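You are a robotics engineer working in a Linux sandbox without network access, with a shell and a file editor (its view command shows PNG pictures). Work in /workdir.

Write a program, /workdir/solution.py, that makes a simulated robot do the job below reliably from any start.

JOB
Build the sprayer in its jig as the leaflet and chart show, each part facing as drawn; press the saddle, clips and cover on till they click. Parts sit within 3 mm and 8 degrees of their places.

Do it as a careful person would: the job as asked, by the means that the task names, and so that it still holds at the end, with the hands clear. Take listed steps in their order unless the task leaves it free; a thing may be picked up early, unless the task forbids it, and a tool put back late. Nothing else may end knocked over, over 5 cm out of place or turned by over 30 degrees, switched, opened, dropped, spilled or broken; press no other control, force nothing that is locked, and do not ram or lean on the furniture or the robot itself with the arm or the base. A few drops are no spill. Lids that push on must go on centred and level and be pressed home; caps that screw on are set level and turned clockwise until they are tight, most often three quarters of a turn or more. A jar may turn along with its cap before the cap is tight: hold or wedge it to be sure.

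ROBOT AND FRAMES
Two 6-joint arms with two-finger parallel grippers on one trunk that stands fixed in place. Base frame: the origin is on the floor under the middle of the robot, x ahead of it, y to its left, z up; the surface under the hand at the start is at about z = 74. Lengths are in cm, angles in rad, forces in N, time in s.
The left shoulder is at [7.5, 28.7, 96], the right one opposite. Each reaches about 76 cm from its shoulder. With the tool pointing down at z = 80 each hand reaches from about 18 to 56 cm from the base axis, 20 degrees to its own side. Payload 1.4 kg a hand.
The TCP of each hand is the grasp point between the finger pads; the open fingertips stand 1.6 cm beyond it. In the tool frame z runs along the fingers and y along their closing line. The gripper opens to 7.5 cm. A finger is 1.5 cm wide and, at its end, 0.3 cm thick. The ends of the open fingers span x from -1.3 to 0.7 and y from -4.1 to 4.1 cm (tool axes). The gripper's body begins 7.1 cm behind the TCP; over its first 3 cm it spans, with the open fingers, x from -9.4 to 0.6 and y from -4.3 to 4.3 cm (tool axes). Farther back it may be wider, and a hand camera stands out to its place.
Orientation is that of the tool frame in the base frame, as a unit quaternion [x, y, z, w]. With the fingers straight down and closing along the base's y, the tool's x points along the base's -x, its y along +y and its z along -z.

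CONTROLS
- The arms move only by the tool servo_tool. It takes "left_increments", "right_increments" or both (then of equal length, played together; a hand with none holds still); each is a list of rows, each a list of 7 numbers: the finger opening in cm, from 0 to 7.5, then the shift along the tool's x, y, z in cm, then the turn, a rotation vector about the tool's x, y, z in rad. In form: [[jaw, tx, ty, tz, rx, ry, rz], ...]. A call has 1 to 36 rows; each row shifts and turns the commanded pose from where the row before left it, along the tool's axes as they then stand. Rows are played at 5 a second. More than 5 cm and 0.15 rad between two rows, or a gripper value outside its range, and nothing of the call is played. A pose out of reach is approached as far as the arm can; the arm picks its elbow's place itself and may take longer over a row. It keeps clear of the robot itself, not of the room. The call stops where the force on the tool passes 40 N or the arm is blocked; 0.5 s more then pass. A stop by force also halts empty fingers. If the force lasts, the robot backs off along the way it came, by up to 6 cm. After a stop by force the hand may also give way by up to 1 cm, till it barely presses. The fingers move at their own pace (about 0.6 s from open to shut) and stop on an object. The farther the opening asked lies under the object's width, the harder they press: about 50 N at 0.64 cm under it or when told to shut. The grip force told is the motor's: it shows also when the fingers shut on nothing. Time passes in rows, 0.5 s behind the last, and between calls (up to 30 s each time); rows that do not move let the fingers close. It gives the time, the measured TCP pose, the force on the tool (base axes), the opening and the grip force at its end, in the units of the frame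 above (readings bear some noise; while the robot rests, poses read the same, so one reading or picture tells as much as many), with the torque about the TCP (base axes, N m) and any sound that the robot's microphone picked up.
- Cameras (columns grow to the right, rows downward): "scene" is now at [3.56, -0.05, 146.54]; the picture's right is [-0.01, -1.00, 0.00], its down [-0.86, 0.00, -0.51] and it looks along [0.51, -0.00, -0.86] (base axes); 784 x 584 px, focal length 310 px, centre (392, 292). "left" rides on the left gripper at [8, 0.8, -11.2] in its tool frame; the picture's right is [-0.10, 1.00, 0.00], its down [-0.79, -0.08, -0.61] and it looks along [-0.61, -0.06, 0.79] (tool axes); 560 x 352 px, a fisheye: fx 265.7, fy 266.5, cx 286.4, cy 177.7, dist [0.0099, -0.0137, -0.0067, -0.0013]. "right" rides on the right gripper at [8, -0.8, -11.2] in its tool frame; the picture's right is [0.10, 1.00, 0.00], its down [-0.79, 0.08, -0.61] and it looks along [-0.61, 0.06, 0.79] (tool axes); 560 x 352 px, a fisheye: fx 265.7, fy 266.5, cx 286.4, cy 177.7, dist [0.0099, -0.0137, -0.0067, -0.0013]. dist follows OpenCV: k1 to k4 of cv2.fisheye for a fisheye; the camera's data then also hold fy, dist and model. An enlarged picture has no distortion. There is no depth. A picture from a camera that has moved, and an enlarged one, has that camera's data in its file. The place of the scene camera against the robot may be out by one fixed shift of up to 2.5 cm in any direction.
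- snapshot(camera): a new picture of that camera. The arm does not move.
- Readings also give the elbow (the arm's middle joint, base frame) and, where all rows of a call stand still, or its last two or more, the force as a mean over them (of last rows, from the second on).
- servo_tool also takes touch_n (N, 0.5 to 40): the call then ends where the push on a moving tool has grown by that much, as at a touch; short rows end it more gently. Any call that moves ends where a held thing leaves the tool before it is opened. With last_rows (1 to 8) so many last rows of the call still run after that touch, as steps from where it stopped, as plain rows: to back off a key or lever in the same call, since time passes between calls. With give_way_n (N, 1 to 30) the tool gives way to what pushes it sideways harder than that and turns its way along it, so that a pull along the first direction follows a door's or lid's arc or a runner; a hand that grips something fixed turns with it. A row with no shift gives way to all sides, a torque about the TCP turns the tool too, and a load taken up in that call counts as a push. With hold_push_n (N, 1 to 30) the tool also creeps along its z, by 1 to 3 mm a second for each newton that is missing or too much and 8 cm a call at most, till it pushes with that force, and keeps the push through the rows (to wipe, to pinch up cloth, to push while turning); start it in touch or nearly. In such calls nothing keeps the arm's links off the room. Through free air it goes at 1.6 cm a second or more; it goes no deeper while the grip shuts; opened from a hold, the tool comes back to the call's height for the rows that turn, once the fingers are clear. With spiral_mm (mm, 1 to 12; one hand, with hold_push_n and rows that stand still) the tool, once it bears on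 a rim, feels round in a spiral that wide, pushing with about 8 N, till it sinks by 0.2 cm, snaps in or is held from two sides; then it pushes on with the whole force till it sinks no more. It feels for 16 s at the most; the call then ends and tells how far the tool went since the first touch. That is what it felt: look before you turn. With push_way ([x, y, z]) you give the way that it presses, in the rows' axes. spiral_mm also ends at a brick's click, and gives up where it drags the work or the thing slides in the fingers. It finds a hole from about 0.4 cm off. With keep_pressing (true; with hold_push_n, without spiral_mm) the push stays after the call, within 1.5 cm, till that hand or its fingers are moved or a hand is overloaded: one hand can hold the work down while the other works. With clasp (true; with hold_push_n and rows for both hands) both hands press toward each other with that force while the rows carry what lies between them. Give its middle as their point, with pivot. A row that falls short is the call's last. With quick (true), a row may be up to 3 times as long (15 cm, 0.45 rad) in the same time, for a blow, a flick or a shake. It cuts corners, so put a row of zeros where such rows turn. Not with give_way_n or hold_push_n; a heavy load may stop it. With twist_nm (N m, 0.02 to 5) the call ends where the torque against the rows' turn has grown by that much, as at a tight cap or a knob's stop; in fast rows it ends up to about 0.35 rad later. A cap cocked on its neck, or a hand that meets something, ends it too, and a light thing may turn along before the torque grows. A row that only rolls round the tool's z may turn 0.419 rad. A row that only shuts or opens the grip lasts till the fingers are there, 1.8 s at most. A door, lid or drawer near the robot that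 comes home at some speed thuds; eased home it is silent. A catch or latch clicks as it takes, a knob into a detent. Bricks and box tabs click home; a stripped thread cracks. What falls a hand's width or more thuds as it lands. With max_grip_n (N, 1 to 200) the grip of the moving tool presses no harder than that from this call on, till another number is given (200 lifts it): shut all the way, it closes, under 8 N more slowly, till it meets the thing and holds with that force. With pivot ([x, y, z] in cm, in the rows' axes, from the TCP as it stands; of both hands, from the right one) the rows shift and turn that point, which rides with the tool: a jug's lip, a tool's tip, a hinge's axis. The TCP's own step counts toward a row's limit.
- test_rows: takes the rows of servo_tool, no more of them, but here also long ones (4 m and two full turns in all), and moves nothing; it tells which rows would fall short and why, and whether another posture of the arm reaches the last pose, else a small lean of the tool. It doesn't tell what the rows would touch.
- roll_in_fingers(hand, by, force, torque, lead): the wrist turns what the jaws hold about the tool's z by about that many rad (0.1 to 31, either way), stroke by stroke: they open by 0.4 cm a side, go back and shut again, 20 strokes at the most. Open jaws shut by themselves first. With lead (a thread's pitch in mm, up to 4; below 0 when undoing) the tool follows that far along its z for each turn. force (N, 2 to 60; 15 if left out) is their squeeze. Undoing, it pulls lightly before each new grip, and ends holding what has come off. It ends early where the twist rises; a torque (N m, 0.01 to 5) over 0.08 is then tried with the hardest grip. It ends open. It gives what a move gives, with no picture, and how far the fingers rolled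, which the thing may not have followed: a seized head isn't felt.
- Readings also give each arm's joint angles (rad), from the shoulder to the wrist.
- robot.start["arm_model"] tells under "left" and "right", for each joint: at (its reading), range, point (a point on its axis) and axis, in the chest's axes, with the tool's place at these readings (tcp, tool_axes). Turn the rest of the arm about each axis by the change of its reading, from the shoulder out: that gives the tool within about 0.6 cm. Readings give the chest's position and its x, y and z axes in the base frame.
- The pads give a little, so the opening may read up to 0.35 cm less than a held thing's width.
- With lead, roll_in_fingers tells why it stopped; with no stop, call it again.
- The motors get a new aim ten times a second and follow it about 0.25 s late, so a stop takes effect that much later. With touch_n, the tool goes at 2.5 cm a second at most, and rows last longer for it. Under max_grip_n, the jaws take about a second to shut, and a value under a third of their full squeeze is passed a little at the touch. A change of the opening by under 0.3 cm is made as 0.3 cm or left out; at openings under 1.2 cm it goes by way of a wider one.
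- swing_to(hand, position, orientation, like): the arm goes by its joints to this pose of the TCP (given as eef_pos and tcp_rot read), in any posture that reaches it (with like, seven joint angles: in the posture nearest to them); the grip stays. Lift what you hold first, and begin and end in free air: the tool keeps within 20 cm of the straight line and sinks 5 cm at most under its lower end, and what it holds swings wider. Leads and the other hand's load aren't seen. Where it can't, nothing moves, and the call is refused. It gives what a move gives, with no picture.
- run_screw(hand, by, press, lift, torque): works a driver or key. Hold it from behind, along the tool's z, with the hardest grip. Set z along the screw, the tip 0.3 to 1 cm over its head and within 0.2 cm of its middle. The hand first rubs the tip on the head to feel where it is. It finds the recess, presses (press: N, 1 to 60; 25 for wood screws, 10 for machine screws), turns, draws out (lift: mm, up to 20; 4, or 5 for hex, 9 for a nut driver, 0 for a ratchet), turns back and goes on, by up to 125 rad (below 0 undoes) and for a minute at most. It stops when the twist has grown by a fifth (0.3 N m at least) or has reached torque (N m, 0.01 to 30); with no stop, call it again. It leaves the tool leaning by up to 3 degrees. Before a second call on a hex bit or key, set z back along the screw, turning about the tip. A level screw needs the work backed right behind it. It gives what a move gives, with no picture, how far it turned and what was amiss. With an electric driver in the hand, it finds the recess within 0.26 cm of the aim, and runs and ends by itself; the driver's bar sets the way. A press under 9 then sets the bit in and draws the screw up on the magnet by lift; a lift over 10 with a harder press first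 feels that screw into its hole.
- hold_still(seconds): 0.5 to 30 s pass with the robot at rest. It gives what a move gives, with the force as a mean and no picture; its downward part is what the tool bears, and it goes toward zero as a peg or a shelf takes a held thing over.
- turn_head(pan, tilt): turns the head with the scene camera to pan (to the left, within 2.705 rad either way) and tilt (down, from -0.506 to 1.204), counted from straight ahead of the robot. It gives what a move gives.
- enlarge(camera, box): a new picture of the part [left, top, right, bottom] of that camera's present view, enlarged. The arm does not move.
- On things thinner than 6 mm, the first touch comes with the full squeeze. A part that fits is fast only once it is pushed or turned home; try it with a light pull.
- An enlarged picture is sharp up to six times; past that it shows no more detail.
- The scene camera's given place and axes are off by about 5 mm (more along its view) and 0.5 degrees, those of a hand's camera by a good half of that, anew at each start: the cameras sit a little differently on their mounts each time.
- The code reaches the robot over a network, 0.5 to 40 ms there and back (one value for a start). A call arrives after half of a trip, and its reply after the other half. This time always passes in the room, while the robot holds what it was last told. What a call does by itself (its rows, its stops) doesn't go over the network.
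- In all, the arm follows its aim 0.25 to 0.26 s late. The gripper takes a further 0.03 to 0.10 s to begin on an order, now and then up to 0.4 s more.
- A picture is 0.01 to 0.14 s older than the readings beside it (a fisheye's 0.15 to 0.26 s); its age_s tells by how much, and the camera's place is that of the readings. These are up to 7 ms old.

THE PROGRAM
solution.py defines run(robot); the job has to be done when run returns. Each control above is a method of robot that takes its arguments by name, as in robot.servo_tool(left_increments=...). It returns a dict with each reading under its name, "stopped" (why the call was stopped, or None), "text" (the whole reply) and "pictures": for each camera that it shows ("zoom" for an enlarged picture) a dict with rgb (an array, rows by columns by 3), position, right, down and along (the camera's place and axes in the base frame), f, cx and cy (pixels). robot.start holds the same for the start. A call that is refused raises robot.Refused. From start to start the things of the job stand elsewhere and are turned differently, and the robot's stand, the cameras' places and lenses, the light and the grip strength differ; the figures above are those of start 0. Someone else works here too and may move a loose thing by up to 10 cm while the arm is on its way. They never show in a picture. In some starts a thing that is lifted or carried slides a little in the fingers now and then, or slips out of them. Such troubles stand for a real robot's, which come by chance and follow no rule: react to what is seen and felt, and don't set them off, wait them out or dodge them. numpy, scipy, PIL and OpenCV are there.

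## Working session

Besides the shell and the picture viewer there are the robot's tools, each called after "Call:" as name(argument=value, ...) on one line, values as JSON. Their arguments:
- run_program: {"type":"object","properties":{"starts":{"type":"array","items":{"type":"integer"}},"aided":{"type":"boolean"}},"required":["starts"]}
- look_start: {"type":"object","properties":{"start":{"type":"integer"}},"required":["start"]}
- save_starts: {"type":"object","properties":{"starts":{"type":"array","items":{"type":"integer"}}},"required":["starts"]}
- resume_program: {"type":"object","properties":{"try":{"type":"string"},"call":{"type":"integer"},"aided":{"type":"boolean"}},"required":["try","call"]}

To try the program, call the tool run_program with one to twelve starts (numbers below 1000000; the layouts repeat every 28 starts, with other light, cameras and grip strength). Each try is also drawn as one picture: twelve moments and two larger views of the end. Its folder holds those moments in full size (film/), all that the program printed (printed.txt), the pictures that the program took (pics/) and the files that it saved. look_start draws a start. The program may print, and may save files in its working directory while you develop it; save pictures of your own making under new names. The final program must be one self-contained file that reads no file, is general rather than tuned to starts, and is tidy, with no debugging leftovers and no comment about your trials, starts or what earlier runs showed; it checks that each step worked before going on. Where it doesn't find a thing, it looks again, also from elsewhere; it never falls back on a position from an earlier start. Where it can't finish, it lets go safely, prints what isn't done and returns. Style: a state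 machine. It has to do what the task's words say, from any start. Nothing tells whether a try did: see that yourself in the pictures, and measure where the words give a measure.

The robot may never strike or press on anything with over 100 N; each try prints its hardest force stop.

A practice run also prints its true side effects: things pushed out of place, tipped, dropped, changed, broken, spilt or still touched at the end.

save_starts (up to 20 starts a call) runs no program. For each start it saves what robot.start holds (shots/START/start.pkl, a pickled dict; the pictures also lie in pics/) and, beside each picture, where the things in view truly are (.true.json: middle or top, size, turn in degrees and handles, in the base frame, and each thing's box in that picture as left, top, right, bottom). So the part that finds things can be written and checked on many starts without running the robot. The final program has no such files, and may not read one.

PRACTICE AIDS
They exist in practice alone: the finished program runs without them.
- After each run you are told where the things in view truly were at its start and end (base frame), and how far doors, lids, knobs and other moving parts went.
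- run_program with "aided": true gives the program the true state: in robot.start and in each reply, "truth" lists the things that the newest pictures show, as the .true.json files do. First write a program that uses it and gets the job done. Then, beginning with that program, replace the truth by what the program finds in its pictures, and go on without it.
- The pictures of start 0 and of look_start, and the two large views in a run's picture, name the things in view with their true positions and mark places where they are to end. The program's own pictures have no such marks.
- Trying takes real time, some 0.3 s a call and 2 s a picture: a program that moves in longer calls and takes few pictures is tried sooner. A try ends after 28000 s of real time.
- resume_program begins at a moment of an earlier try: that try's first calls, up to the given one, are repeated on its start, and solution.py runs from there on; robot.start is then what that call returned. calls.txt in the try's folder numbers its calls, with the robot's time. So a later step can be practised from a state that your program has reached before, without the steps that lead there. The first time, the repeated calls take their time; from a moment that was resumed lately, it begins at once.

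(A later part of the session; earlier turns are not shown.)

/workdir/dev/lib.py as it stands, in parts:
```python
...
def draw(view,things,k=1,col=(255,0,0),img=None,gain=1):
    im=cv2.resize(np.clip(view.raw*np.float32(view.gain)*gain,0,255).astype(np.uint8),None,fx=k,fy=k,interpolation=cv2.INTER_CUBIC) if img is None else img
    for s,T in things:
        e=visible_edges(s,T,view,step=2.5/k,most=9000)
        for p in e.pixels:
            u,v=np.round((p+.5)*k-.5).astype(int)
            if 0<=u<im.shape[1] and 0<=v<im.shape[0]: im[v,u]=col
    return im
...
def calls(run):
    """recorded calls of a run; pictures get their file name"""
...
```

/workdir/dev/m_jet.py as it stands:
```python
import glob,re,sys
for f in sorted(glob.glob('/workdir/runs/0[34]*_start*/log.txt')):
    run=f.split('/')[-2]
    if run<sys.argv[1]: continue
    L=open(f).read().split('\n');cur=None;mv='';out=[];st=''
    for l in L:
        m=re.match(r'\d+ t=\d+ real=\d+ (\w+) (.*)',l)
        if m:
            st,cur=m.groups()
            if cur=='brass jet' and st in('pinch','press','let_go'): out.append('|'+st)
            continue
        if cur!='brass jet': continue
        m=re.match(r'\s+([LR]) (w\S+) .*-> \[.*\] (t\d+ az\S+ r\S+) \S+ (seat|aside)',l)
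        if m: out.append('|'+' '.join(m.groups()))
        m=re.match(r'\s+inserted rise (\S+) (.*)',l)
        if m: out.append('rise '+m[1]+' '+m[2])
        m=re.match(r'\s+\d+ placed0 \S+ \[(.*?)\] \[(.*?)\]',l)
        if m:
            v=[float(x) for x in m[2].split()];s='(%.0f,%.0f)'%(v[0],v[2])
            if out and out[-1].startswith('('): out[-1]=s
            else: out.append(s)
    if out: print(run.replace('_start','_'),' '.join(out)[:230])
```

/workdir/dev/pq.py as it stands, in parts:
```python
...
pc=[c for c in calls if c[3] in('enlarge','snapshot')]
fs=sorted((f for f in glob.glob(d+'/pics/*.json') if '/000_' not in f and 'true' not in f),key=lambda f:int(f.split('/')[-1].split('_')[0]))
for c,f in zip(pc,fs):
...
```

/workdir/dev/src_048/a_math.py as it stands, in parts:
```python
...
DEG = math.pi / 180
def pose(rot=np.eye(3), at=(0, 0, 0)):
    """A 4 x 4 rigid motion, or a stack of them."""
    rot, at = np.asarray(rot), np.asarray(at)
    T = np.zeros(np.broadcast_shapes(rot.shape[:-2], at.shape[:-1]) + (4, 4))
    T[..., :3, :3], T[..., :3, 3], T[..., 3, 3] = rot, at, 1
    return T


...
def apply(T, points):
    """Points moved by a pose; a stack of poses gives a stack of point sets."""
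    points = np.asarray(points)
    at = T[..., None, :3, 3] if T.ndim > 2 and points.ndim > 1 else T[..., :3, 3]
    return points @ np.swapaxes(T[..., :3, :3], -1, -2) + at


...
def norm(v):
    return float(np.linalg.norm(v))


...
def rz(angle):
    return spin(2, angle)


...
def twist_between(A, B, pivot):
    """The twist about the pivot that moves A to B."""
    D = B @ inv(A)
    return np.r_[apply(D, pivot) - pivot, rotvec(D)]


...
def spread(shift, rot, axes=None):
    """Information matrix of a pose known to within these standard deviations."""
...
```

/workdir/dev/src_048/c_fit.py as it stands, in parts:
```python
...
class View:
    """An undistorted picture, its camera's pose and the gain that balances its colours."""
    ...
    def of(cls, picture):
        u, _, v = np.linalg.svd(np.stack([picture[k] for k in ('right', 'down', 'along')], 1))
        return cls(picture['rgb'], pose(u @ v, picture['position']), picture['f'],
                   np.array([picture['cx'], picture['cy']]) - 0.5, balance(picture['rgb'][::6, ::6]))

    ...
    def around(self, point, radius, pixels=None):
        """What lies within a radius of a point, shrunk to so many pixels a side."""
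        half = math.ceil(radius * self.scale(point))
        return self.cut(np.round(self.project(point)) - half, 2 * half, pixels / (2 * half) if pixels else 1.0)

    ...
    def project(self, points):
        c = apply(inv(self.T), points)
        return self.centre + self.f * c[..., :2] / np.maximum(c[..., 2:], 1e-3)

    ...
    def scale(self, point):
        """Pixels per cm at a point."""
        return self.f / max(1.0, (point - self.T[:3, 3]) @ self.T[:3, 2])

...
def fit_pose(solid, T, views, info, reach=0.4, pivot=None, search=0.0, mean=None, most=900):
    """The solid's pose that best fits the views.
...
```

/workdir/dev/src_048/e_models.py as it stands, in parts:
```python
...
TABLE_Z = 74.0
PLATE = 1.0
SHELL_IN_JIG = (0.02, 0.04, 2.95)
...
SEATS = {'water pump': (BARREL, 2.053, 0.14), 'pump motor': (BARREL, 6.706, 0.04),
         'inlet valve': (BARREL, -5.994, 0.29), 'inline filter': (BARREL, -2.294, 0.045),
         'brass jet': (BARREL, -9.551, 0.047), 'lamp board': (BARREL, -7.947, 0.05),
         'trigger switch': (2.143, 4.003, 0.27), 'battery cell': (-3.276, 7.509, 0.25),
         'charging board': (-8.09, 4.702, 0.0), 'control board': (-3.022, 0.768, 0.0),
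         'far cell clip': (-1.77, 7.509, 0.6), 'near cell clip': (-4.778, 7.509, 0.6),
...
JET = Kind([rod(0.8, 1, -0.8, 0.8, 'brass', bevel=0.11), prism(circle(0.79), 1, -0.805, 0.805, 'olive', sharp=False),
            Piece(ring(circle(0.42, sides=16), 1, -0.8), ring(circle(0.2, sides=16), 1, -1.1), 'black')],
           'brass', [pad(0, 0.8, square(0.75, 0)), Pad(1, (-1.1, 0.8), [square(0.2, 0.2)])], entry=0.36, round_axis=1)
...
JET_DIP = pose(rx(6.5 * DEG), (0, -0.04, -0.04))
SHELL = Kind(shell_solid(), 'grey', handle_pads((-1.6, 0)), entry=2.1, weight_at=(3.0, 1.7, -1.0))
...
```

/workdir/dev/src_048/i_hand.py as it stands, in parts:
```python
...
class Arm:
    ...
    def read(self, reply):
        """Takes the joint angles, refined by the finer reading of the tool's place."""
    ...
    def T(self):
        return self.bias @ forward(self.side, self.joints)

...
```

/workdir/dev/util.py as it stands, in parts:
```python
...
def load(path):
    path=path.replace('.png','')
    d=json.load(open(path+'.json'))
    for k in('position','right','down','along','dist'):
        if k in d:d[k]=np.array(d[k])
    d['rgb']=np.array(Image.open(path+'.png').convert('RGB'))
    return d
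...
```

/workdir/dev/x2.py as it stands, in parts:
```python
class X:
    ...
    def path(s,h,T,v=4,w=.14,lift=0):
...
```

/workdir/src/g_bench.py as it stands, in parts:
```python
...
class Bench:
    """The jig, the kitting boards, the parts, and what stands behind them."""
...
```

```bash
cd /workdir; cat > dev/insp.py <<'E'
# the view of the filled shell before the cover goes on
import sys,glob,json,cv2,numpy as np
out=[]
for s in sys.argv[3:]:
    d=glob.glob('/workdir/runs/%s_start%s'%(sys.argv[1],s))[0]
    fs=sorted((f for f in glob.glob(d+'/pics/*.json') if '/000_' not in f and 'true' not in f),key=lambda f:int(f.split('/')[-1].split('_')[0]))
    for f in fs[::-1]:
        j=json.load(open(f));p=np.array(j['position']);a=np.array(j['along'])
        if p[2]>130 or a[2]>-0.6: continue
        t=(78-p[2])/a[2]
        if t<24: continue
        im=cv2.imread(f[:-5]+'.png');h=cv2.cvtColor(im,cv2.COLOR_BGR2HSV)
        if (((h[...,0]>8)&(h[...,0]<19)&(h[...,1]>150)&(h[...,2]>110)).sum()>300): break
    print(s,f.split('/')[-1],round(t),im.shape)
    im=cv2.resize(im,(650,int(650*im.shape[0]/im.shape[1])),interpolation=cv2.INTER_AREA)
    c=np.zeros((600,650,3),np.uint8);o=max(0,(len(im)-600)//2);im=im[o:o+600];c[:len(im)]=im
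    cv2.putText(c,s,(4,20),0,.7,(0,255,255),2);out.append(c)
while len(out)%2: out.append(out[0]*0)
cv2.imwrite(sys.argv[2],np.vstack([np.hstack(out[i:i+2]) for i in range(0,len(out),2)]))
E
python3 dev/insp.py 049 /tmp/b2.png 152 156 150 153 && python3 dev/insp.py 049 /tmp/c2.png 148 149 151 154
```

```text
152 1082_zoom.json 29 (560, 560, 3)
156 1173_zoom.json 27 (560, 560, 3)
150 1298_zoom.json 27 (560, 560, 3)
153 926_zoom.json 27 (560, 560, 3)
148 1201_zoom.json 27 (560, 560, 3)
149 862_zoom.json 27 (560, 560, 3)
151 987_zoom.json 27 (560, 560, 3)
154 862_zoom.json 28 (560, 560, 3)
```

View /tmp/b2.png

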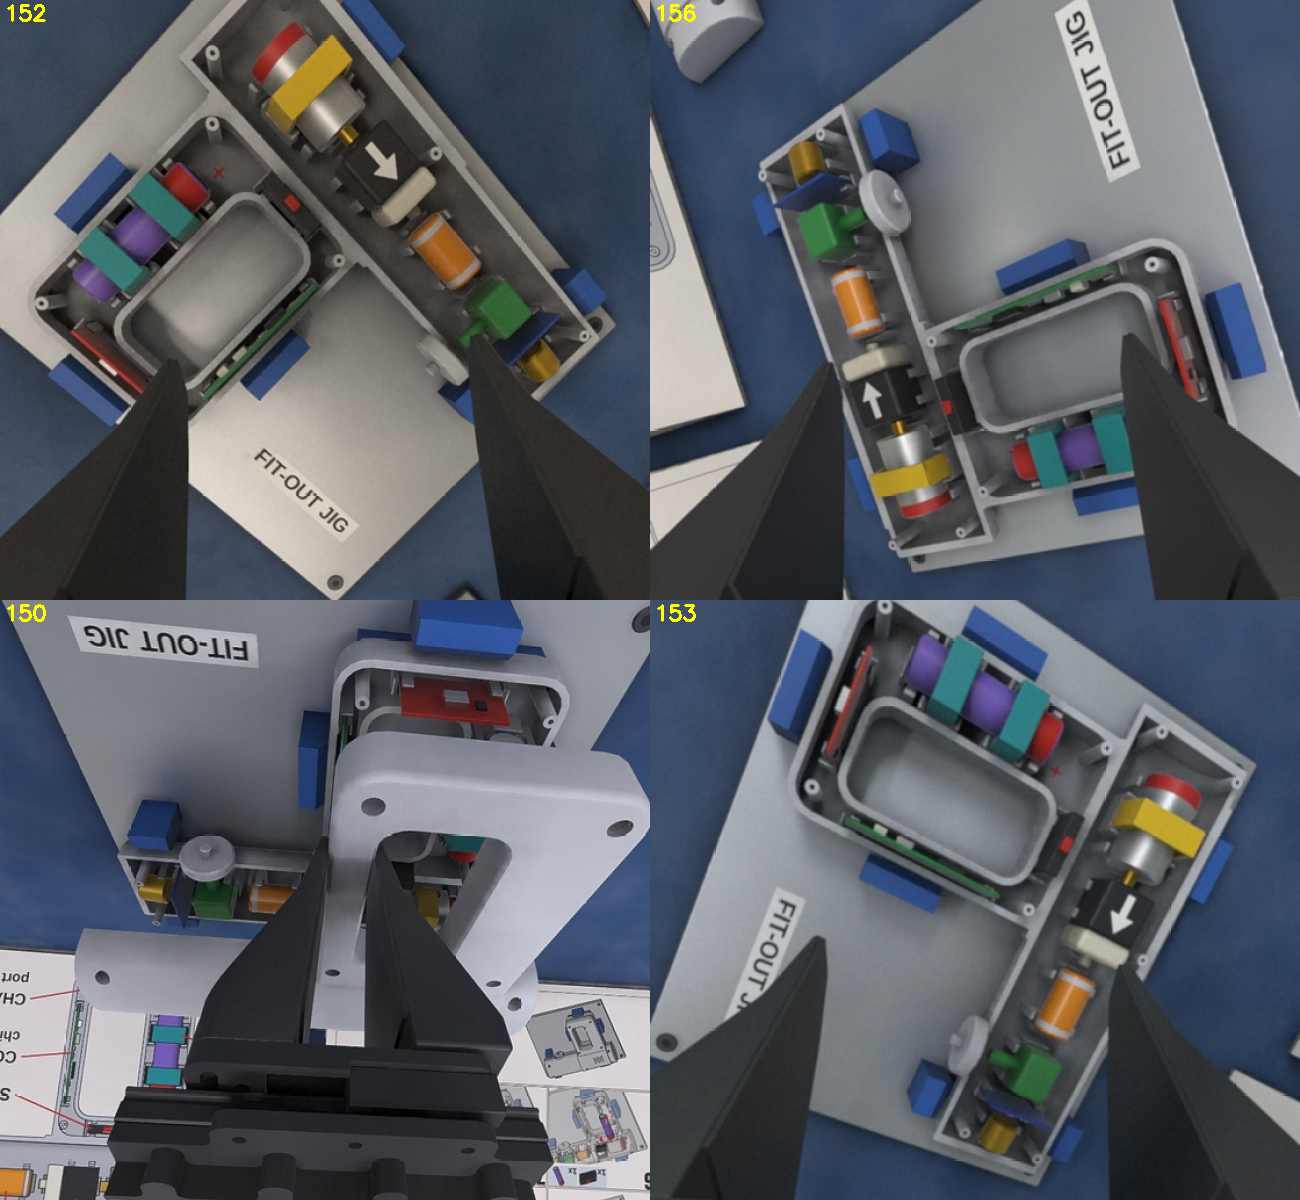

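View /tmp/c2.png

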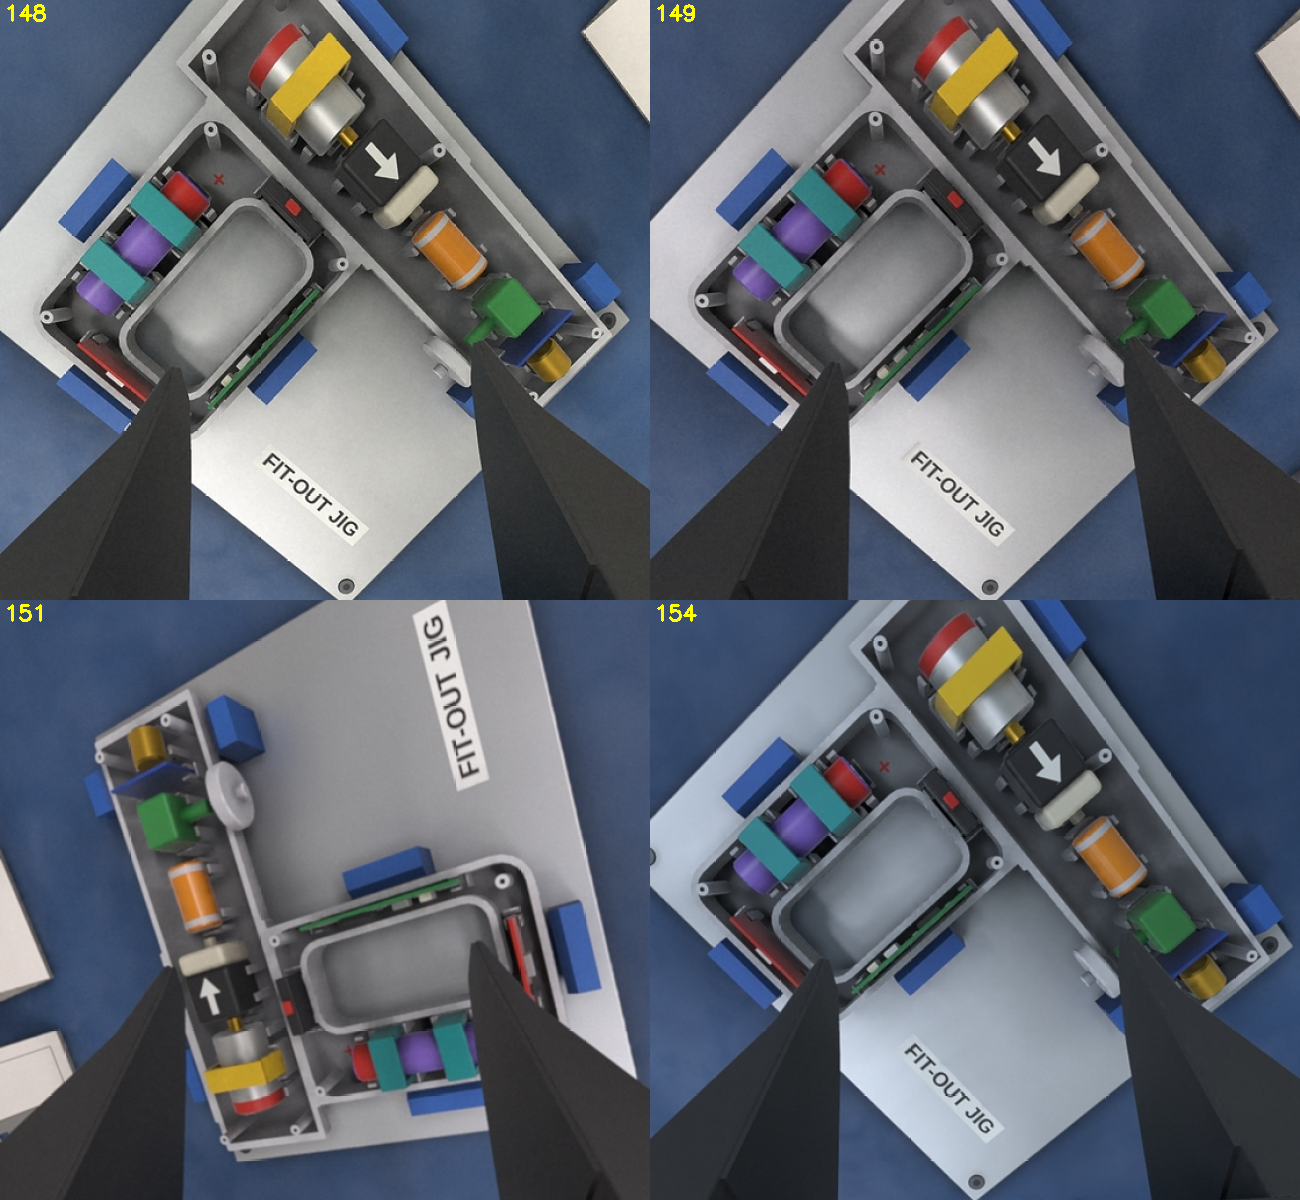

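```bash
cd /workdir; grep -n "JET_DIP\|^JET\b\|^JET " src/*.py; cat dev/lib.py | head -40; python3 dev/m_jet.py 048; grep -h "FINAL brass jet" runs/048_*/log.txt; grep -h "CHECK brass jet" runs/048_*/log.txt | tr '\n' ';' | sed 's/ *CHECK brass jet//g'
```

```text
src/e_models.py:285:JET = Kind([rod(0.8, 1, -0.8, 0.8, 'brass', bevel=0.11), prism(circle(0.79), 1, -0.805, 0.805, 'olive', sharp=False),
src/e_models.py:313:JET_DIP = pose(rx(6.5 * DEG), (0, -0.04, -0.04))
src/g_bench.py:43:        return self.seat(part) @ JET_DIP if part.kind is JET else self.seat(part)
import glob as _g
for _f in sorted(_g.glob(__import__('os').environ.get('SRC','/workdir/src')+'/[a-z]_*.py')):
    exec(compile(open(_f).read(),_f,'exec'))
from util import load,save,sheet,runpics
import json,pickle,time
np.set_printoptions(precision=3,suppress=True,linewidth=170)
def draw(view,things,k=1,col=(255,0,0),img=None,gain=1):
    im=cv2.resize(np.clip(view.raw*np.float32(view.gain)*gain,0,255).astype(np.uint8),None,fx=k,fy=k,interpolation=cv2.INTER_CUBIC) if img is None else img
    for s,T in things:
        e=visible_edges(s,T,view,step=2.5/k,most=9000)
        for p in e.pixels:
            u,v=np.round((p+.5)*k-.5).astype(int)
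            if 0<=u<im.shape[1] and 0<=v<im.shape[0]: im[v,u]=col
    return im
def bundle(build,par,free,obs,reaches=(.3,.2,.12,.08,.05,.04),psig=.3,verbose=True,others=None):
    """obs: list of [view,T,info,Tmean]; refines poses and model parameters"""
    p0=dict(par);free=list(free);m=len(free)
    for reach in reaches:
        S=build(par);dE=np.stack([(build({**par,k:par[k]+1e-3}).edges-S.edges)/1e-3 for k in free]) if m else np.zeros((0,)+S.edges.shape)
        sets=[]
        for o in obs:
            v,T=o[0],o[1];e=visible_edges(S,T,v,step=3,most=2500)
            if len(e.pixels)<5: sets.append(None);continue
            piv=apply(T,S.middle);J=edge_jacobian(v,e,piv)
            d=dE[:,e.index,0]*(1-e.along[:,None])+dE[:,e.index,1]*e.along[:,None]
            Jp=np.einsum('knj,nj->nk',d@T[:3,:3].T,J[:,:3])
            px=max(3,reach*v.scale(e.points.mean(0)))
            sets.append((e,np.c_[J,Jp],px,piv,*edge_evidence(v,e,px)))
        n=6*len(obs)+m;x=np.zeros(n)
        for share in (.6,.5,.42,.35,.3,.27,.27):
            H=np.eye(n)*1e-6;g=np.zeros(n);sc=[]
            H[n-m:,n-m:]+=np.eye(m)/psig**2;g[n-m:]-=np.array([par[k]-p0[k] for k in free])/psig**2
            for i,s in enumerate(sets):
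                if s is None: sc.append(0);continue
                e,J,px,piv,pl,st=s;ix=np.r_[6*i:6*i+6,n-m:n];sg=max(.8,share*px)
                su,of,tot=matched(pl,st,J@x[ix],sg);w=e.weights*su/(4*sg*sg)
                H[np.ix_(ix,ix)]+=J.T@(w[:,None]*J);g[ix]+=J.T@(w*of)
                H[6*i:6*i+6,6*i:6*i+6]+=obs[i][2];g[6*i:6*i+6]-=obs[i][2]@twist_between(obs[i][3],obs[i][1],piv)
                sc.append(e.weights@np.minimum(1,1.6*matched(pl,st,J@x[ix],1.3)[2])/e.weights.sum())
            x=np.linalg.solve(H,g)
048_136 |L w1.9 t38 az0 r0 seat rise 0.51 [0.04 -0.05 0.49] (9,3)
048_137 |R w1.9 t45 az-0 r0 seat rise 0.21 [0.03 0.01 0.18] (10,-1)
048_138 |L w1.9 t38 az2 r0 seat rise 0.43 [-0.09 0.08 0.42] (8,-1)
048_139 |R w1.6 t22 az87 r0 seat |R w1.6 t22 az87 r0 seat rise 0.01 [-0.06 0.05 0.13] (3,0)
048_140 |R w1.6 t22 az88 r0 seat rise 0.06 [-0.02 0.04 0.16] (3,1)
048_141 |R w1.9 t30 az0 r0 seat rise 0.40 [-0.02 -0.06 0.38] (7,-0)
048_142 |R w1.9 t38 az0 r0 seat |R w1.9 t38 az0 r0 seat rise 0.15 [-0.00 -0.03 0.27] (10,1)
048_143 |L w1.9 t52 az1 r0 seat |R w1.6 t22 az91 r0 seat rise 0.01 [0.02 0.09 0.06] (3,-0)
048_144 |L w1.9 t53 az-0 r0 seat rise 0.52 [-0.03 0.07 0.49] (10,2)
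048_145 |R w1.6 t22 az91 r0 seat rise 0.05 [0.06 0.02 0.26] (6,0)
048_146 |L w1.6 t40 az-71 r15 seat rise 0.42 [-0.01 -0.00 0.22] (6,4) |pinch (7,-6) |pinch (4,-2)
048_147 |R w1.9 t30 az-1 r0 seat rise 0.38 [0.03 -0.00 0.48] (7,-1)
 0.08 7.67; 0.08 5.86; 0.10 2.92; 0.03 2.03; 0.02 2.10; 0.03 2.59; 0.01 0.80; 0.05 2.67; 0.08 2.34; 0.02 5.85; 0.03 4.60; 0.08 0.53; 0.03 7.48; 0.04 7.05; 0.10 10.34; 0.10 9.50; 0.04 4.06; 0.01 1.23;
```

```bash
cd /workdir; grep -n "def look" -A26 src/i_hand.py; grep -n "^def fit_pose" -A42 src/c_fit.py; grep -n "^class View" -A32 src/*.py | cut -d- -f3- | head -50; sed -n 283,290p src/e_models.py; grep -n "^SEATS" -A6 src/e_models.py
```

```text
206:    def look(self, point, radius, others):
207-        """An enlarged view of what lies within a radius of a point, with the things known to be in it."""
208-        to = apply(inv(self.camera()), point)
209-        f, centre, size = self.lens
210-        half = np.array([f * min(0.62, math.atan(radius / norm(to))), 10])
211-        centre = np.clip(centre + f * angle_between(to, EZ) * unit(to[:2]), half, size - half)
212-        box = np.rint(np.r_[centre - half, centre + half]).astype(int).tolist()
213-        view = View.of(self.robot.enlarge(camera=self.name, box=box)['pictures']['zoom'])
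214-        view.T, view.others = self.camera(), others + [self.hand()]
215-        return view
216-
217-
218-# ---------------------------------------------------------------- calibration
219-
220-Glimpse = namedtuple('Glimpse', 'arm links whiten camera')
221-
222-
223-class Calibration:
224-    """Finds the joints' offsets, the cameras' mounts and the jig's place from views of the jig and the fingers."""
225-    POSTURES = [(15, 0, 0, 12), (5, 0, 55, 11), (20, 0, -60, 10), (35, 0, 10, 8), (0, 18, -35, 8), (25, -15, 85, 8),
226-                (30, 15, -90, 8), (-10, -15, 15, 8), (25, 0, 35, 9), (25, 0, -30, 9), (40, 0, 60, 9), (40, 0, -60, 9)]
227-    JIG_SCALE = 0.993
228-    DOUBT = np.r_[np.tile(np.repeat([0.035, 0.25, 0.006], [6, 3, 3]), 2), 2.0, 2.0, 0.015]
229-
230-    def __init__(self, arms, bench):
231-        self.arms, self.bench, self.first_guess = arms, bench, bench.jig
232-        self.jig_views, self.finger_views = [], []
254:def fit_pose(solid, T, views, info, reach=0.4, pivot=None, search=0.0, mean=None, most=900):
255-    """The solid's pose that best fits the views.
256-
257-    info is the information matrix, about the pivot, of the expected pose (mean, else T).
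258-    reach and search are how far, in cm, edges are looked for and the whole is shifted first.
259-    The solid may look a little larger or smaller than it is, so its size tells its distance only roughly.
260-    """
261-    mean = T if mean is None else mean
262-    pivot = apply(T, solid.middle) if pivot is None else pivot
263-    if search:
264-        view = views[0]
265-        edges = visible_edges(solid, T, view, most=most)
266-        if len(edges.pixels) > 8:
267-            scale = view.scale(edges.points.mean(0))
268-            shift = best_shift(view, edges, search * scale) / scale
269-            T = shifted(T, view.T[:3, :2] @ shift)
270-    size = 0.0
271-    for span in (reach, reach / 2, reach / 4, 0):
272-        sets = []
273-        for view in views:
274-            edges = visible_edges(solid, T, view, most=most)
275-            if len(edges.pixels):
276-                scale = view.scale(edges.points.mean(0))
277-                pixels, close = max(3.0, span * scale, 0.06 * scale), max(1.3, 0.027 * scale)
278-                J, sight_line = edge_jacobian(view, edges, pivot), edges.points.mean(0) - view.T[:3, 3]
279-                swell = J[:, :3] @ sight_line * SIZE_DOUBT / solid.radius
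280-                sets.append((edges.weights, np.c_[J, swell], pixels, close, *edge_evidence(view, edges, pixels)))
281-        if not sets:
282-            return Fit(T, info, 0.0, 0)
283-        prior = block_diag(info, 1)
284-        off, change = np.r_[twist_between(mean, T, pivot), 0], np.r_[np.zeros(6), size]
285-        for share in (0.6, 0.5, 0.42, 0.35, 0.3, 0.27, 0.27):
286-            total, pull, hit, count = prior.copy(), -prior @ off, 0.0, 0.0
287-            for weights, J, pixels, close, places, strength in sets:
288-                sigma = max(0.8, share * pixels)
289-                sure, offset, _ = matched(places, strength, J @ change, sigma)
290-                w = weights * sure / (4 * sigma ** 2) * min(1, 200 / len(J))
291-                total += J.T @ (w[:, None] * J)
292-                pull += J.T @ (w * offset)
293-                hit += weights @ np.minimum(1, 1.6 * matched(places, strength, J @ change, close)[2])
294-                count += weights.sum()
295-            change = np.linalg.solve(total, pull)
296-        T, size, score = moved(T, change[:6], pivot), change[6], hit / count
src/c_fit.py:61:class View:
    """An undistorted picture, its camera's pose and the gain that balances its colours."""

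    def __init__(self, raw, T, f, centre, gain=1.0):
        self.raw, self.T, self.f, self.centre, self.gain = raw, T, f, centre, gain
        self.size = np.array(raw.shape[1::-1])
        self.blurred = {}
        self.others = []

    @classmethod
    def of(cls, picture):
        u, _, v = np.linalg.svd(np.stack([picture[k] for k in ('right', 'down', 'along')], 1))
        return cls(picture['rgb'], pose(u @ v, picture['position']), picture['f'],
                   np.array([picture['cx'], picture['cy']]) - 0.5, balance(picture['rgb'][::6, ::6]))

    def cut(self, low, side, shrink=1.0):
        """The box of these sides, from this pixel on, as a view of its own."""
        side = np.ceil(np.broadcast_to(side, 2)).astype(int)
        size = np.round(side * shrink).astype(int)
        patch = cv2.getRectSubPix(self.raw, tuple(side.tolist()), tuple((low + (side - 1) / 2).tolist()))
        view = View(cv2.resize(patch, tuple(size.tolist()), interpolation=cv2.INTER_AREA), self.T,
                    self.f * size[0] / side[0], (self.centre - low + 0.5) * size / side - 0.5, self.gain)
        view.others = self.others
        return view

    def around(self, point, radius, pixels=None):
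        """What lies within a radius of a point, shrunk to so many pixels a side."""
        half = math.ceil(radius * self.scale(point))
        return self.cut(np.round(self.project(point)) - half, 2 * half, pixels / (2 * half) if pixels else 1.0)

    def whole(self, scale):
        """The whole view, shrunk to so many pixels for a cm of the table."""
        return self.cut(np.zeros(2), self.size, min(1.0, scale / self.scale(self.on_level(self.size / 2, TABLE_Z))))
              'orange', [pad(0, 0.9, square(1.5, 0)), pad(1, 1.6, square(0.8, 0.3), square(0.3, 0.8), square(0.6, 0.6))],
              entry=0.45, round_axis=1, twin_axis=2)
JET = Kind([rod(0.8, 1, -0.8, 0.8, 'brass', bevel=0.11), prism(circle(0.79), 1, -0.805, 0.805, 'olive', sharp=False),
            Piece(ring(circle(0.42, sides=16), 1, -0.8), ring(circle(0.2, sides=16), 1, -1.1), 'black')],
           'brass', [pad(0, 0.8, square(0.75, 0)), Pad(1, (-1.1, 0.8), [square(0.2, 0.2)])], entry=0.36, round_axis=1)
LAMP = Kind([box((-1.7, 1.7), (-0.08, 0.08), (-1.6, 1.6), 'navy')]
            + [box(about(0.8 * math.cos(a), 0.18), (-0.28, -0.08), about(1.09 * math.sin(a), 0.18), 'cream', bevel=0.02)
               for a in np.arange(6) * np.pi / 3],
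69:SEATS = {'water pump': (BARREL, 2.053, 0.14), 'pump motor': (BARREL, 6.706, 0.04),
70-         'inlet valve': (BARREL, -5.994, 0.29), 'inline filter': (BARREL, -2.294, 0.045),
71-         'brass jet': (BARREL, -9.551, 0.047), 'lamp board': (BARREL, -7.947, 0.05),
72-         'trigger switch': (2.143, 4.003, 0.27), 'battery cell': (-3.276, 7.509, 0.25),
73-         'charging board': (-8.09, 4.702, 0.0), 'control board': (-3.022, 0.768, 0.0),
74-         'far cell clip': (-1.77, 7.509, 0.6), 'near cell clip': (-4.778, 7.509, 0.6),
75-         'motor saddle': (BARREL, 6.706, 0.64), 'vented cover': (0, 0, 0)}
```

```bash
cd /workdir/dev; cat > jy.py <<'E'
# jet pose against the shell in every picture that shows it
import os;os.environ['OMP_NUM_THREADS']=os.environ['OPENBLAS_NUM_THREADS']='1'
from lib import *
import sys,glob
run,sx,sy,yaw=sys.argv[1],*map(float,sys.argv[2:5])
d=glob.glob('/workdir/runs/%s*'%run)[0]
b=Bench();b.jig=pose();S0=pose(rz((yaw+90)*DEG),(sx+0.1,sy,TABLE_Z+PLATE+SHELL_IN_JIG[2]))
jet=[p for p in b.parts if p.kind is JET][0]
fs=sorted((f for f in glob.glob(d+'/pics/*.json') if '/000_' not in f and 'true' not in f),key=lambda f:int(f.split('/')[-1].split('_')[0]))
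out=[]
for f in fs[len(fs)//4:]:
    j=json.load(open(f))
    if j['position'][2]>130 or j['along'][2]>-0.6: continue
    j['rgb']=cv2.imread(f[:-5]+'.png')[...,::-1].copy();v=View.of(j)
    P=apply(S0,np.array(SEATS['brass jet']));u=v.project(P)
    if not (u>40).all() or not (u<v.size-40).all() or norm(P-v.T[:3,3])>34: continue
    fit=fit_pose(SHELL.solid,S0,[v],spread(1.5,0.06),0.5,search=2.5)
    fit=fit_pose(SHELL.solid,fit.T,[v],spread(.5,0.03),0.25)
    if fit.score<0.36: continue
    seat=fit.T@pose(at=SEATS['brass jet']);v.others=[(SHELL.solid,fit.T)]
    g=fit_pose(JET.solid,seat@JET_DIP,[v],spread(0.3,0.12),0.3,search=0.3)
    e=twist_between(seat,g.T,seat[:3,3])
    if g.score>0.5 and norm(e[:3])<0.5: out.append('%s:%.0fpx s%.2f dip%.0f yaw%.1f'%(f.split('/')[-1].split('_')[0],v.scale(P),g.score,e[3]/DEG,e[5]/DEG))
print(run,' | '.join(out))
E
(timeout 200 python3 jy.py 049_start158 56.0 7.1 -90 & timeout 200 python3 jy.py 049_start150 50.8 1.9 -91 & timeout 200 python3 jy.py 049_start152 55.7 6.9 -91 & timeout 200 python3 jy.py 049_start156 60.7 -3.0 -91 & timeout 200 python3 jy.py 048_start141 50.9 1.9 -91 & timeout 200 python3 jy.py 048_start137 61.0 1.9 -90 & wait) 2>&1 | cut -c1-900
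```

```text
049_start156 602:63px s0.71 dip9 yaw-0.1 | 674:67px s0.69 dip9 yaw-0.1 | 675:25px s0.60 dip10 yaw0.0 | 1173:18px s0.74 dip6 yaw1.0
048_start137 485:60px s0.68 dip12 yaw0.1 | 557:64px s0.67 dip5 yaw-2.2 | 558:24px s0.57 dip5 yaw-2.0 | 1221:18px s0.78 dip10 yaw0.2
048_start141 435:60px s0.74 dip9 yaw-1.0 | 436:23px s0.62 dip9 yaw-0.6 | 501:64px s0.67 dip9 yaw-0.2 | 502:24px s0.52 dip10 yaw-0.6 | 948:18px s0.74 dip5 yaw-0.4
049_start150 442:60px s0.76 dip3 yaw-0.4 | 458:15px s0.66 dip9 yaw-2.8 | 1280:17px s0.81 dip8 yaw2.2
049_start158 443:58px s0.66 dip10 yaw-2.4 | 444:23px s0.61 dip9 yaw-2.0 | 485:63px s0.58 dip10 yaw-1.9 | 917:17px s0.69 dip4 yaw3.9
049_start152 502:56px s0.85 dip-13 yaw1.8 | 506:59px s0.71 dip-11 yaw3.2 | 522:59px s0.89 dip-12 yaw5.8 | 523:18px s0.51 dip4 yaw5.9 | 526:60px s0.69 dip-11 yaw3.8 | 555:56px s0.84 dip4 yaw-3.7 | 556:19px s0.70 dip4 yaw-3.0 | 559:60px s0.62 dip9 yaw-2.7 | 560:23px s0.52 dip10 yaw-4.1 | 646:66px s0.59 dip9 yaw-1.7 | 1082:17px s0.77 dip7 yaw3.9
```

```bash
cd /workdir; for s in 136 137 141 144 146 147; do echo $s; grep -n "brass jet \[" runs/048_start$s/log.txt | cut -c1-110 | tail -3; done
```

```text
136
137
141
144
146
147
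```

```bash
cd /workdir; grep -n "def note_truth" -A22 dev/notes.py | cut -c1-200; for s in 137 141 147; do echo $s; grep -i "TRUTH\|FINAL" runs/048_start$s/log.txt | head -3;  done; ls runs/048_start141; grep -n "jet" runs/048_start141/log.txt | cut -c1-140 | tail -8
```

```text
97:def note_truth(job, final=False):
98-    p = job.part; sh = _truth(job, 'lower shell')
99-    if not sh: return
100-    sh = sh[0]; S = pose(rz((sh['yaw'] + 90) * DEG), sh['centre']) @ pose(at=-SHELL.solid.middle - (.1, .07, -.1))
101-    want = np.array(SEATS.get(p.name, (0, 0, 0))) + p.solid.middle
102-    if p is job.bench.shell: return note('TRUTH shell', sh['centre'], sh['yaw'], sh['tilt'])
103-    xs = [(apply(inv(S), x['centre']) - want, x) for x in _truth(job, p.name)]
104-    if xs:
105-        d, x = min(xs, key=lambda a: norm(a[0]))
106-        note('FINAL' if final else 'TRUTH', p.name, d, 'yaw %.0f tilt %d' % (x['yaw'] - sh['yaw'], x['tilt']))
107-_KNOWN = ('t:', 'left', 'right', 'chest', 'head', 'stops so far', 'pictures')
108-def note_reply(reply):
109-    extra = [l for l in reply['text'].split('\n') if not l.startswith(_KNOWN)]
110-    if extra or reply['stopped']: note('REPLY', reply['t'], reply['stopped'], [k for k in reply if not k.startswith(_KNOWN + ('truth', 'stopped', 'text')) and k != 't'], extra)
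111-_SIZE = [0]
112-def note_size(x): _SIZE[0] = x
113-def true_of(job, name):
114-    return ' '.join('%s y%.0f t%d' % (x['centre'], x['yaw'], x['tilt']) for x in job.robot.last.get('truth') or [] if name in x['name'])
115-_NOW = ['']
116-def _drill(job):
117-    """practice only: skips parts, and lets go of the others once in mid-carry"""
118-    rng = np.random.default_rng(int(abs(job.robot.start['left_eef_pos'][0]) * 1000)); dropped = set()
119-    send, choose = Arm.send, Job.choose
137
141
147
calls.pkl
calls.txt
film
film.png
fits.pkl
log.txt
ov
pics
printed.txt
solution.py
states
282:377 t=560 real=948 carry brass jet
283:378 t=563 real=951 align brass jet
290:386 t=569 real=966 insert brass jet
297:387 t=569 real=968 release brass jet
299:391 t=576 real=975 check brass jet
304:    CHECK brass jet 0.01 0.80
305:396 t=581 real=990 accept brass jet
306:396 t=581 real=990 choose brass jet
```

```bash
cd /workdir/dev; nproc; (timeout 100 python3 jy.py 049_start148 50.8 6.9 -90 & timeout 100 python3 jy.py 049_start149 55.9 7.0 -90 & timeout 100 python3 jy.py 049_start154 50.8 11.9 -90 & timeout 100 python3 jy.py 049_start157 45.8 -3.0 -90 & timeout 100 python3 jy.py 049_start153 50.9 2.0 -90 & timeout 100 python3 jy.py 049_start159 50.7 6.9 -91 & timeout 100 python3 jy.py 045_start127 50.8 1.9 -91 & wait) 2>&1 | cut -c1-500
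cat > jz.py <<'E'
import os;os.environ['OMP_NUM_THREADS']=os.environ['OPENBLAS_NUM_THREADS']='1'
from lib import *
import sys,glob
rows=[]
for run,sx,sy,yaw,ns in (('049_start158',56.0,7.1,-90,(443,444,485,917)),('049_start150',50.8,1.9,-91,(442,458,1280,1280)),('049_start152',55.7,6.9,-91,(559,560,646,1082)),('049_start149',55.9,7.0,-90,(862,862,862,862))):
    d='/workdir/runs/'+run;S0=pose(rz((yaw+90)*DEG),(sx+0.1,sy,TABLE_Z+PLATE+SHELL_IN_JIG[2]));row=[]
    for n in ns:
        f=d+'/pics/%d_zoom.json'%n;j=json.load(open(f));j['rgb']=cv2.imread(f[:-5]+'.png')[...,::-1].copy();v=View.of(j)
        fit=fit_pose(SHELL.solid,S0,[v],spread(1.5,0.06),0.5,search=2.5);fit=fit_pose(SHELL.solid,fit.T,[v],spread(.5,0.03),0.25)
        seat=fit.T@pose(at=SEATS['brass jet']);v.others=[(SHELL.solid,fit.T)]
        c=v.around(seat[:3,3],2.2);im=draw(c,[(JET.solid,seat@JET_DIP)],300/c.size[0],gain=1.2)
        row.append(cv2.resize(im,(300,300)))
    rows.append(np.hstack(row))
cv2.imwrite('/tmp/j.png',np.vstack(rows)[...,::-1])
E
python3 jz.py
```

```text
2
049_start149 364:61px s0.85 dip2 yaw-1.3 | 365:19px s0.85 dip3 yaw0.6 | 408:65px s0.64 dip9 yaw-0.5 | 409:25px s0.52 dip9 yaw1.1 | 862:18px s0.73 dip4 yaw1.7
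049_start153 432:62px s0.61 dip10 yaw-0.1 | 433:24px s0.57 dip9 yaw-0.5 | 487:58px s0.56 dip8 yaw-2.2 | 488:19px s0.56 dip7 yaw-1.7 | 896:18px s0.71 dip5 yaw1.3 | 926:17px s0.73 dip8 yaw1.7
049_start148 661:60px s0.80 dip3 yaw1.5 | 662:19px s0.76 dip3 yaw0.8 | 666:60px s0.66 dip10 yaw0.7 | 667:23px s0.62 dip10 yaw0.5 | 707:65px s0.65 dip9 yaw0.6 | 708:25px s0.52 dip10 yaw0.6 | 1201:18px s0.78 dip5 yaw2.7
045_start127 
049_start159 408:60px s0.66 dip2 yaw5.7 | 409:19px s0.79 dip2 yaw4.6 | 412:62px s0.66 dip9 yaw5.1 | 436:60px s0.73 dip3 yaw-2.9 | 437:19px s0.77 dip2 yaw-2.1 | 511:66px s0.66 dip9 yaw-2.2 | 973:20px s0.78 dip9 yaw2.4
049_start157 395:60px s0.87 dip4 yaw0.7 | 396:20px s0.76 dip5 yaw0.4 | 486:63px s0.70 dip2 yaw0.1 | 487:24px s0.70 dip4 yaw1.4 | 662:17px s0.71 dip9 yaw3.4 | 685:16px s0.75 dip8 yaw3.8 | 1077:18px s0.77 dip8 yaw-0.5
049_start154 375:60px s0.86 dip7 yaw1.6 | 393:15px s0.72 dip7 yaw-0.0 | 456:59px s0.55 dip4 yaw1.5 | 457:19px s0.51 dip4 yaw0.6 | 862:18px s0.71 dip10 yaw2.7
```

View /tmp/j.png

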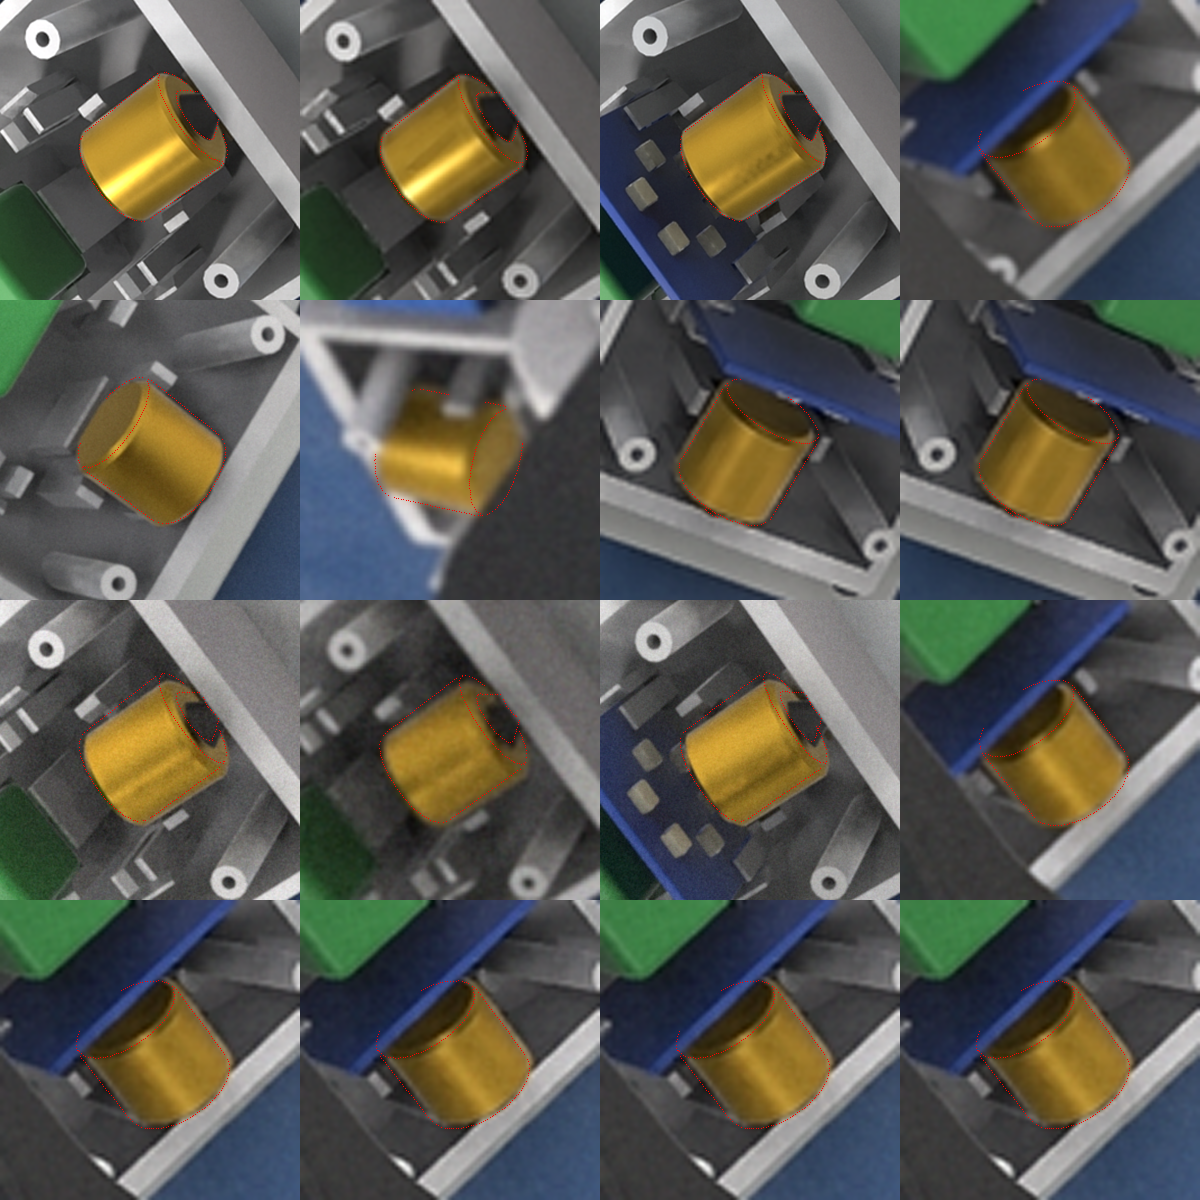

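```bash
cd /workdir/dev; cat > jt.py <<'E'
import glob,pickle,re,os
for d in sorted(glob.glob('/workdir/runs/0[1-4]*')):
    if not os.path.exists(d+'/log.txt'): continue
    L=open(d+'/log.txt').read()
    if 'FINAL brass jet' not in L or not os.path.exists(d+'/calls.pkl'): continue
    H=[(int(m[1]),m[2],m[3]) for m in re.finditer(r'^(\d+) t=\d+ real=\d+ (\w+) (.*)$',L,re.M)]
    n0=[h[0] for h in H if h[1]=='accept' and h[2]=='brass jet']
    if not n0: continue
    f=open(d+'/calls.pkl','rb');C=[]
    try:
        while 1: C.append(pickle.load(f))
    except Exception: pass
    if len(C)==1: C=C[0]
    out=[];last=None;sh=-90
    for i,c in enumerate(C):
        r=[x for x in (c.values() if isinstance(c,dict) else c) if isinstance(x,dict) and 'truth' in x] or ([c] if isinstance(c,dict) and 'truth' in c else [])
        if not r or not r[0]['truth']: continue
        for x in r[0]['truth']:
            if x['name']=='lower shell': sh=x['yaw']
        for x in r[0]['truth']:
            if x['name']=='brass jet' and i>=n0[-1]-3:
                y=x['yaw']-sh
                if last is None or abs(y-last)>=2:
                    h=[h for h in H if h[0]<=i][-1];out.append('%+.0f(t%d)@%s %s'%(y,x['tilt'],h[1],h[2].split()[-1] if h[2] else ''));last=y
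    if out: print(d.split('/')[-1],H[-1][1],' | '.join(out)[:200])
E
timeout 120 python3 jt.py | tail -50
```

```text
024_start0 finish +0(t72)@check jet
024_start1 finish +0(t46)@check jet | -3(t45)@insert cover
025_start10 finish +0(t90)@check jet
025_start2 finish -1(t24)@check jet
025_start3 finish +1(t37)@check jet | -2(t44)@insert cover
025_start4 finish -1(t35)@check jet
025_start9 finish -1(t23)@check jet
027_start11 finish +1(t24)@check jet | -1(t23)@insert clip | +5(t24)@insert cover | +3(t23)@press cover | +1(t23)@press cover
027_start13 finish -6(t12)@check jet | -8(t13)@insert board
027_start4 finish +0(t48)@check jet
027_start5 finish -1(t23)@check jet | +2(t23)@insert saddle
027_start6 finish +0(t24)@check jet
027_start7 finish +0(t23)@check jet | +2(t23)@insert saddle | -6(t19)@insert cover
027_start8 finish +0(t46)@check jet | +3(t46)@release board | +1(t47)@insert board | -1(t45)@insert clip | +1(t45)@insert saddle
029_start0 finish +0(t23)@check jet | +12(t21)@insert cover
029_start15 finish +0(t51)@check jet | -2(t47)@insert clip | +0(t45)@press saddle
029_start18 finish +3(t88)@check jet | +1(t90)@insert switch | -2(t90)@insert clip | +0(t90)@insert cover
029_start19 finish +0(t45)@check jet | -3(t47)@insert clip | -1(t51)@insert clip
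029_start32 finish +2(t67)@check jet | +0(t68)@release board
029_start34 finish +6(t24)@check jet | +4(t23)@insert board | +2(t23)@insert board | +0(t23)@insert clip | +2(t23)@insert cover
029_start42 finish +0(t23)@check jet | +2(t22)@insert cover
032_start37 finish -2(t23)@check jet | +0(t23)@insert board
032_start38 finish -1(t44)@check jet | +1(t45)@align saddle
032_start39 finish +0(t44)@check jet | +2(t42)@insert cover
032_start41 finish +0(t29)@check jet | +2(t23)@insert saddle
032_start56 finish +0(t20)@check jet
032_start58 finish +0(t30)@check jet | +2(t30)@press cell | +5(t28)@insert saddle | +7(t32)@insert saddle | +9(t34)@approach saddle | +11(t36)@insert saddle
032_start59 finish +1(t45)@check jet | -1(t44)@insert board | +1(t46)@insert clip
032_start60 finish +2(t48)@check jet | +0(t46)@insert board
032_start68 finish +4(t77)@check jet | +2(t70)@approach board | +0(t68)@insert clip
034_start35 finish +0(t23)@check jet | +12(t18)@recover cover
034_start36 finish +4(t46)@check jet | +2(t46)@insert cell | +0(t46)@insert clip
034_start43 finish +0(t46)@check jet | +3(t46)@press board
034_start45 finish +1(t26)@check jet
034_start46 finish -4(t114)@check jet | -2(t113)@insert switch | -5(t115)@insert cover
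034_start47 finish -1(t44)@check jet | +1(t45)@insert saddle
034_start57 finish -1(t5)@check jet | +1(t2)@insert saddle
034_start58 finish +0(t30)@check jet | +4(t24)@insert cover
034_start61 finish +0(t7)@check jet | -3(t6)@insert clip
034_start62 finish +3(t26)@check jet | +1(t25)@insert board | -2(t23)@insert clip
034_start70 finish +2(t7)@check jet | +0(t7)@align board | +2(t6)@insert saddle | -1(t4)@insert saddle | +1(t3)@release cover
```

```bash
cd /workdir; cmp solution.py dev/final_049.py && echo same
```

```text
same
```

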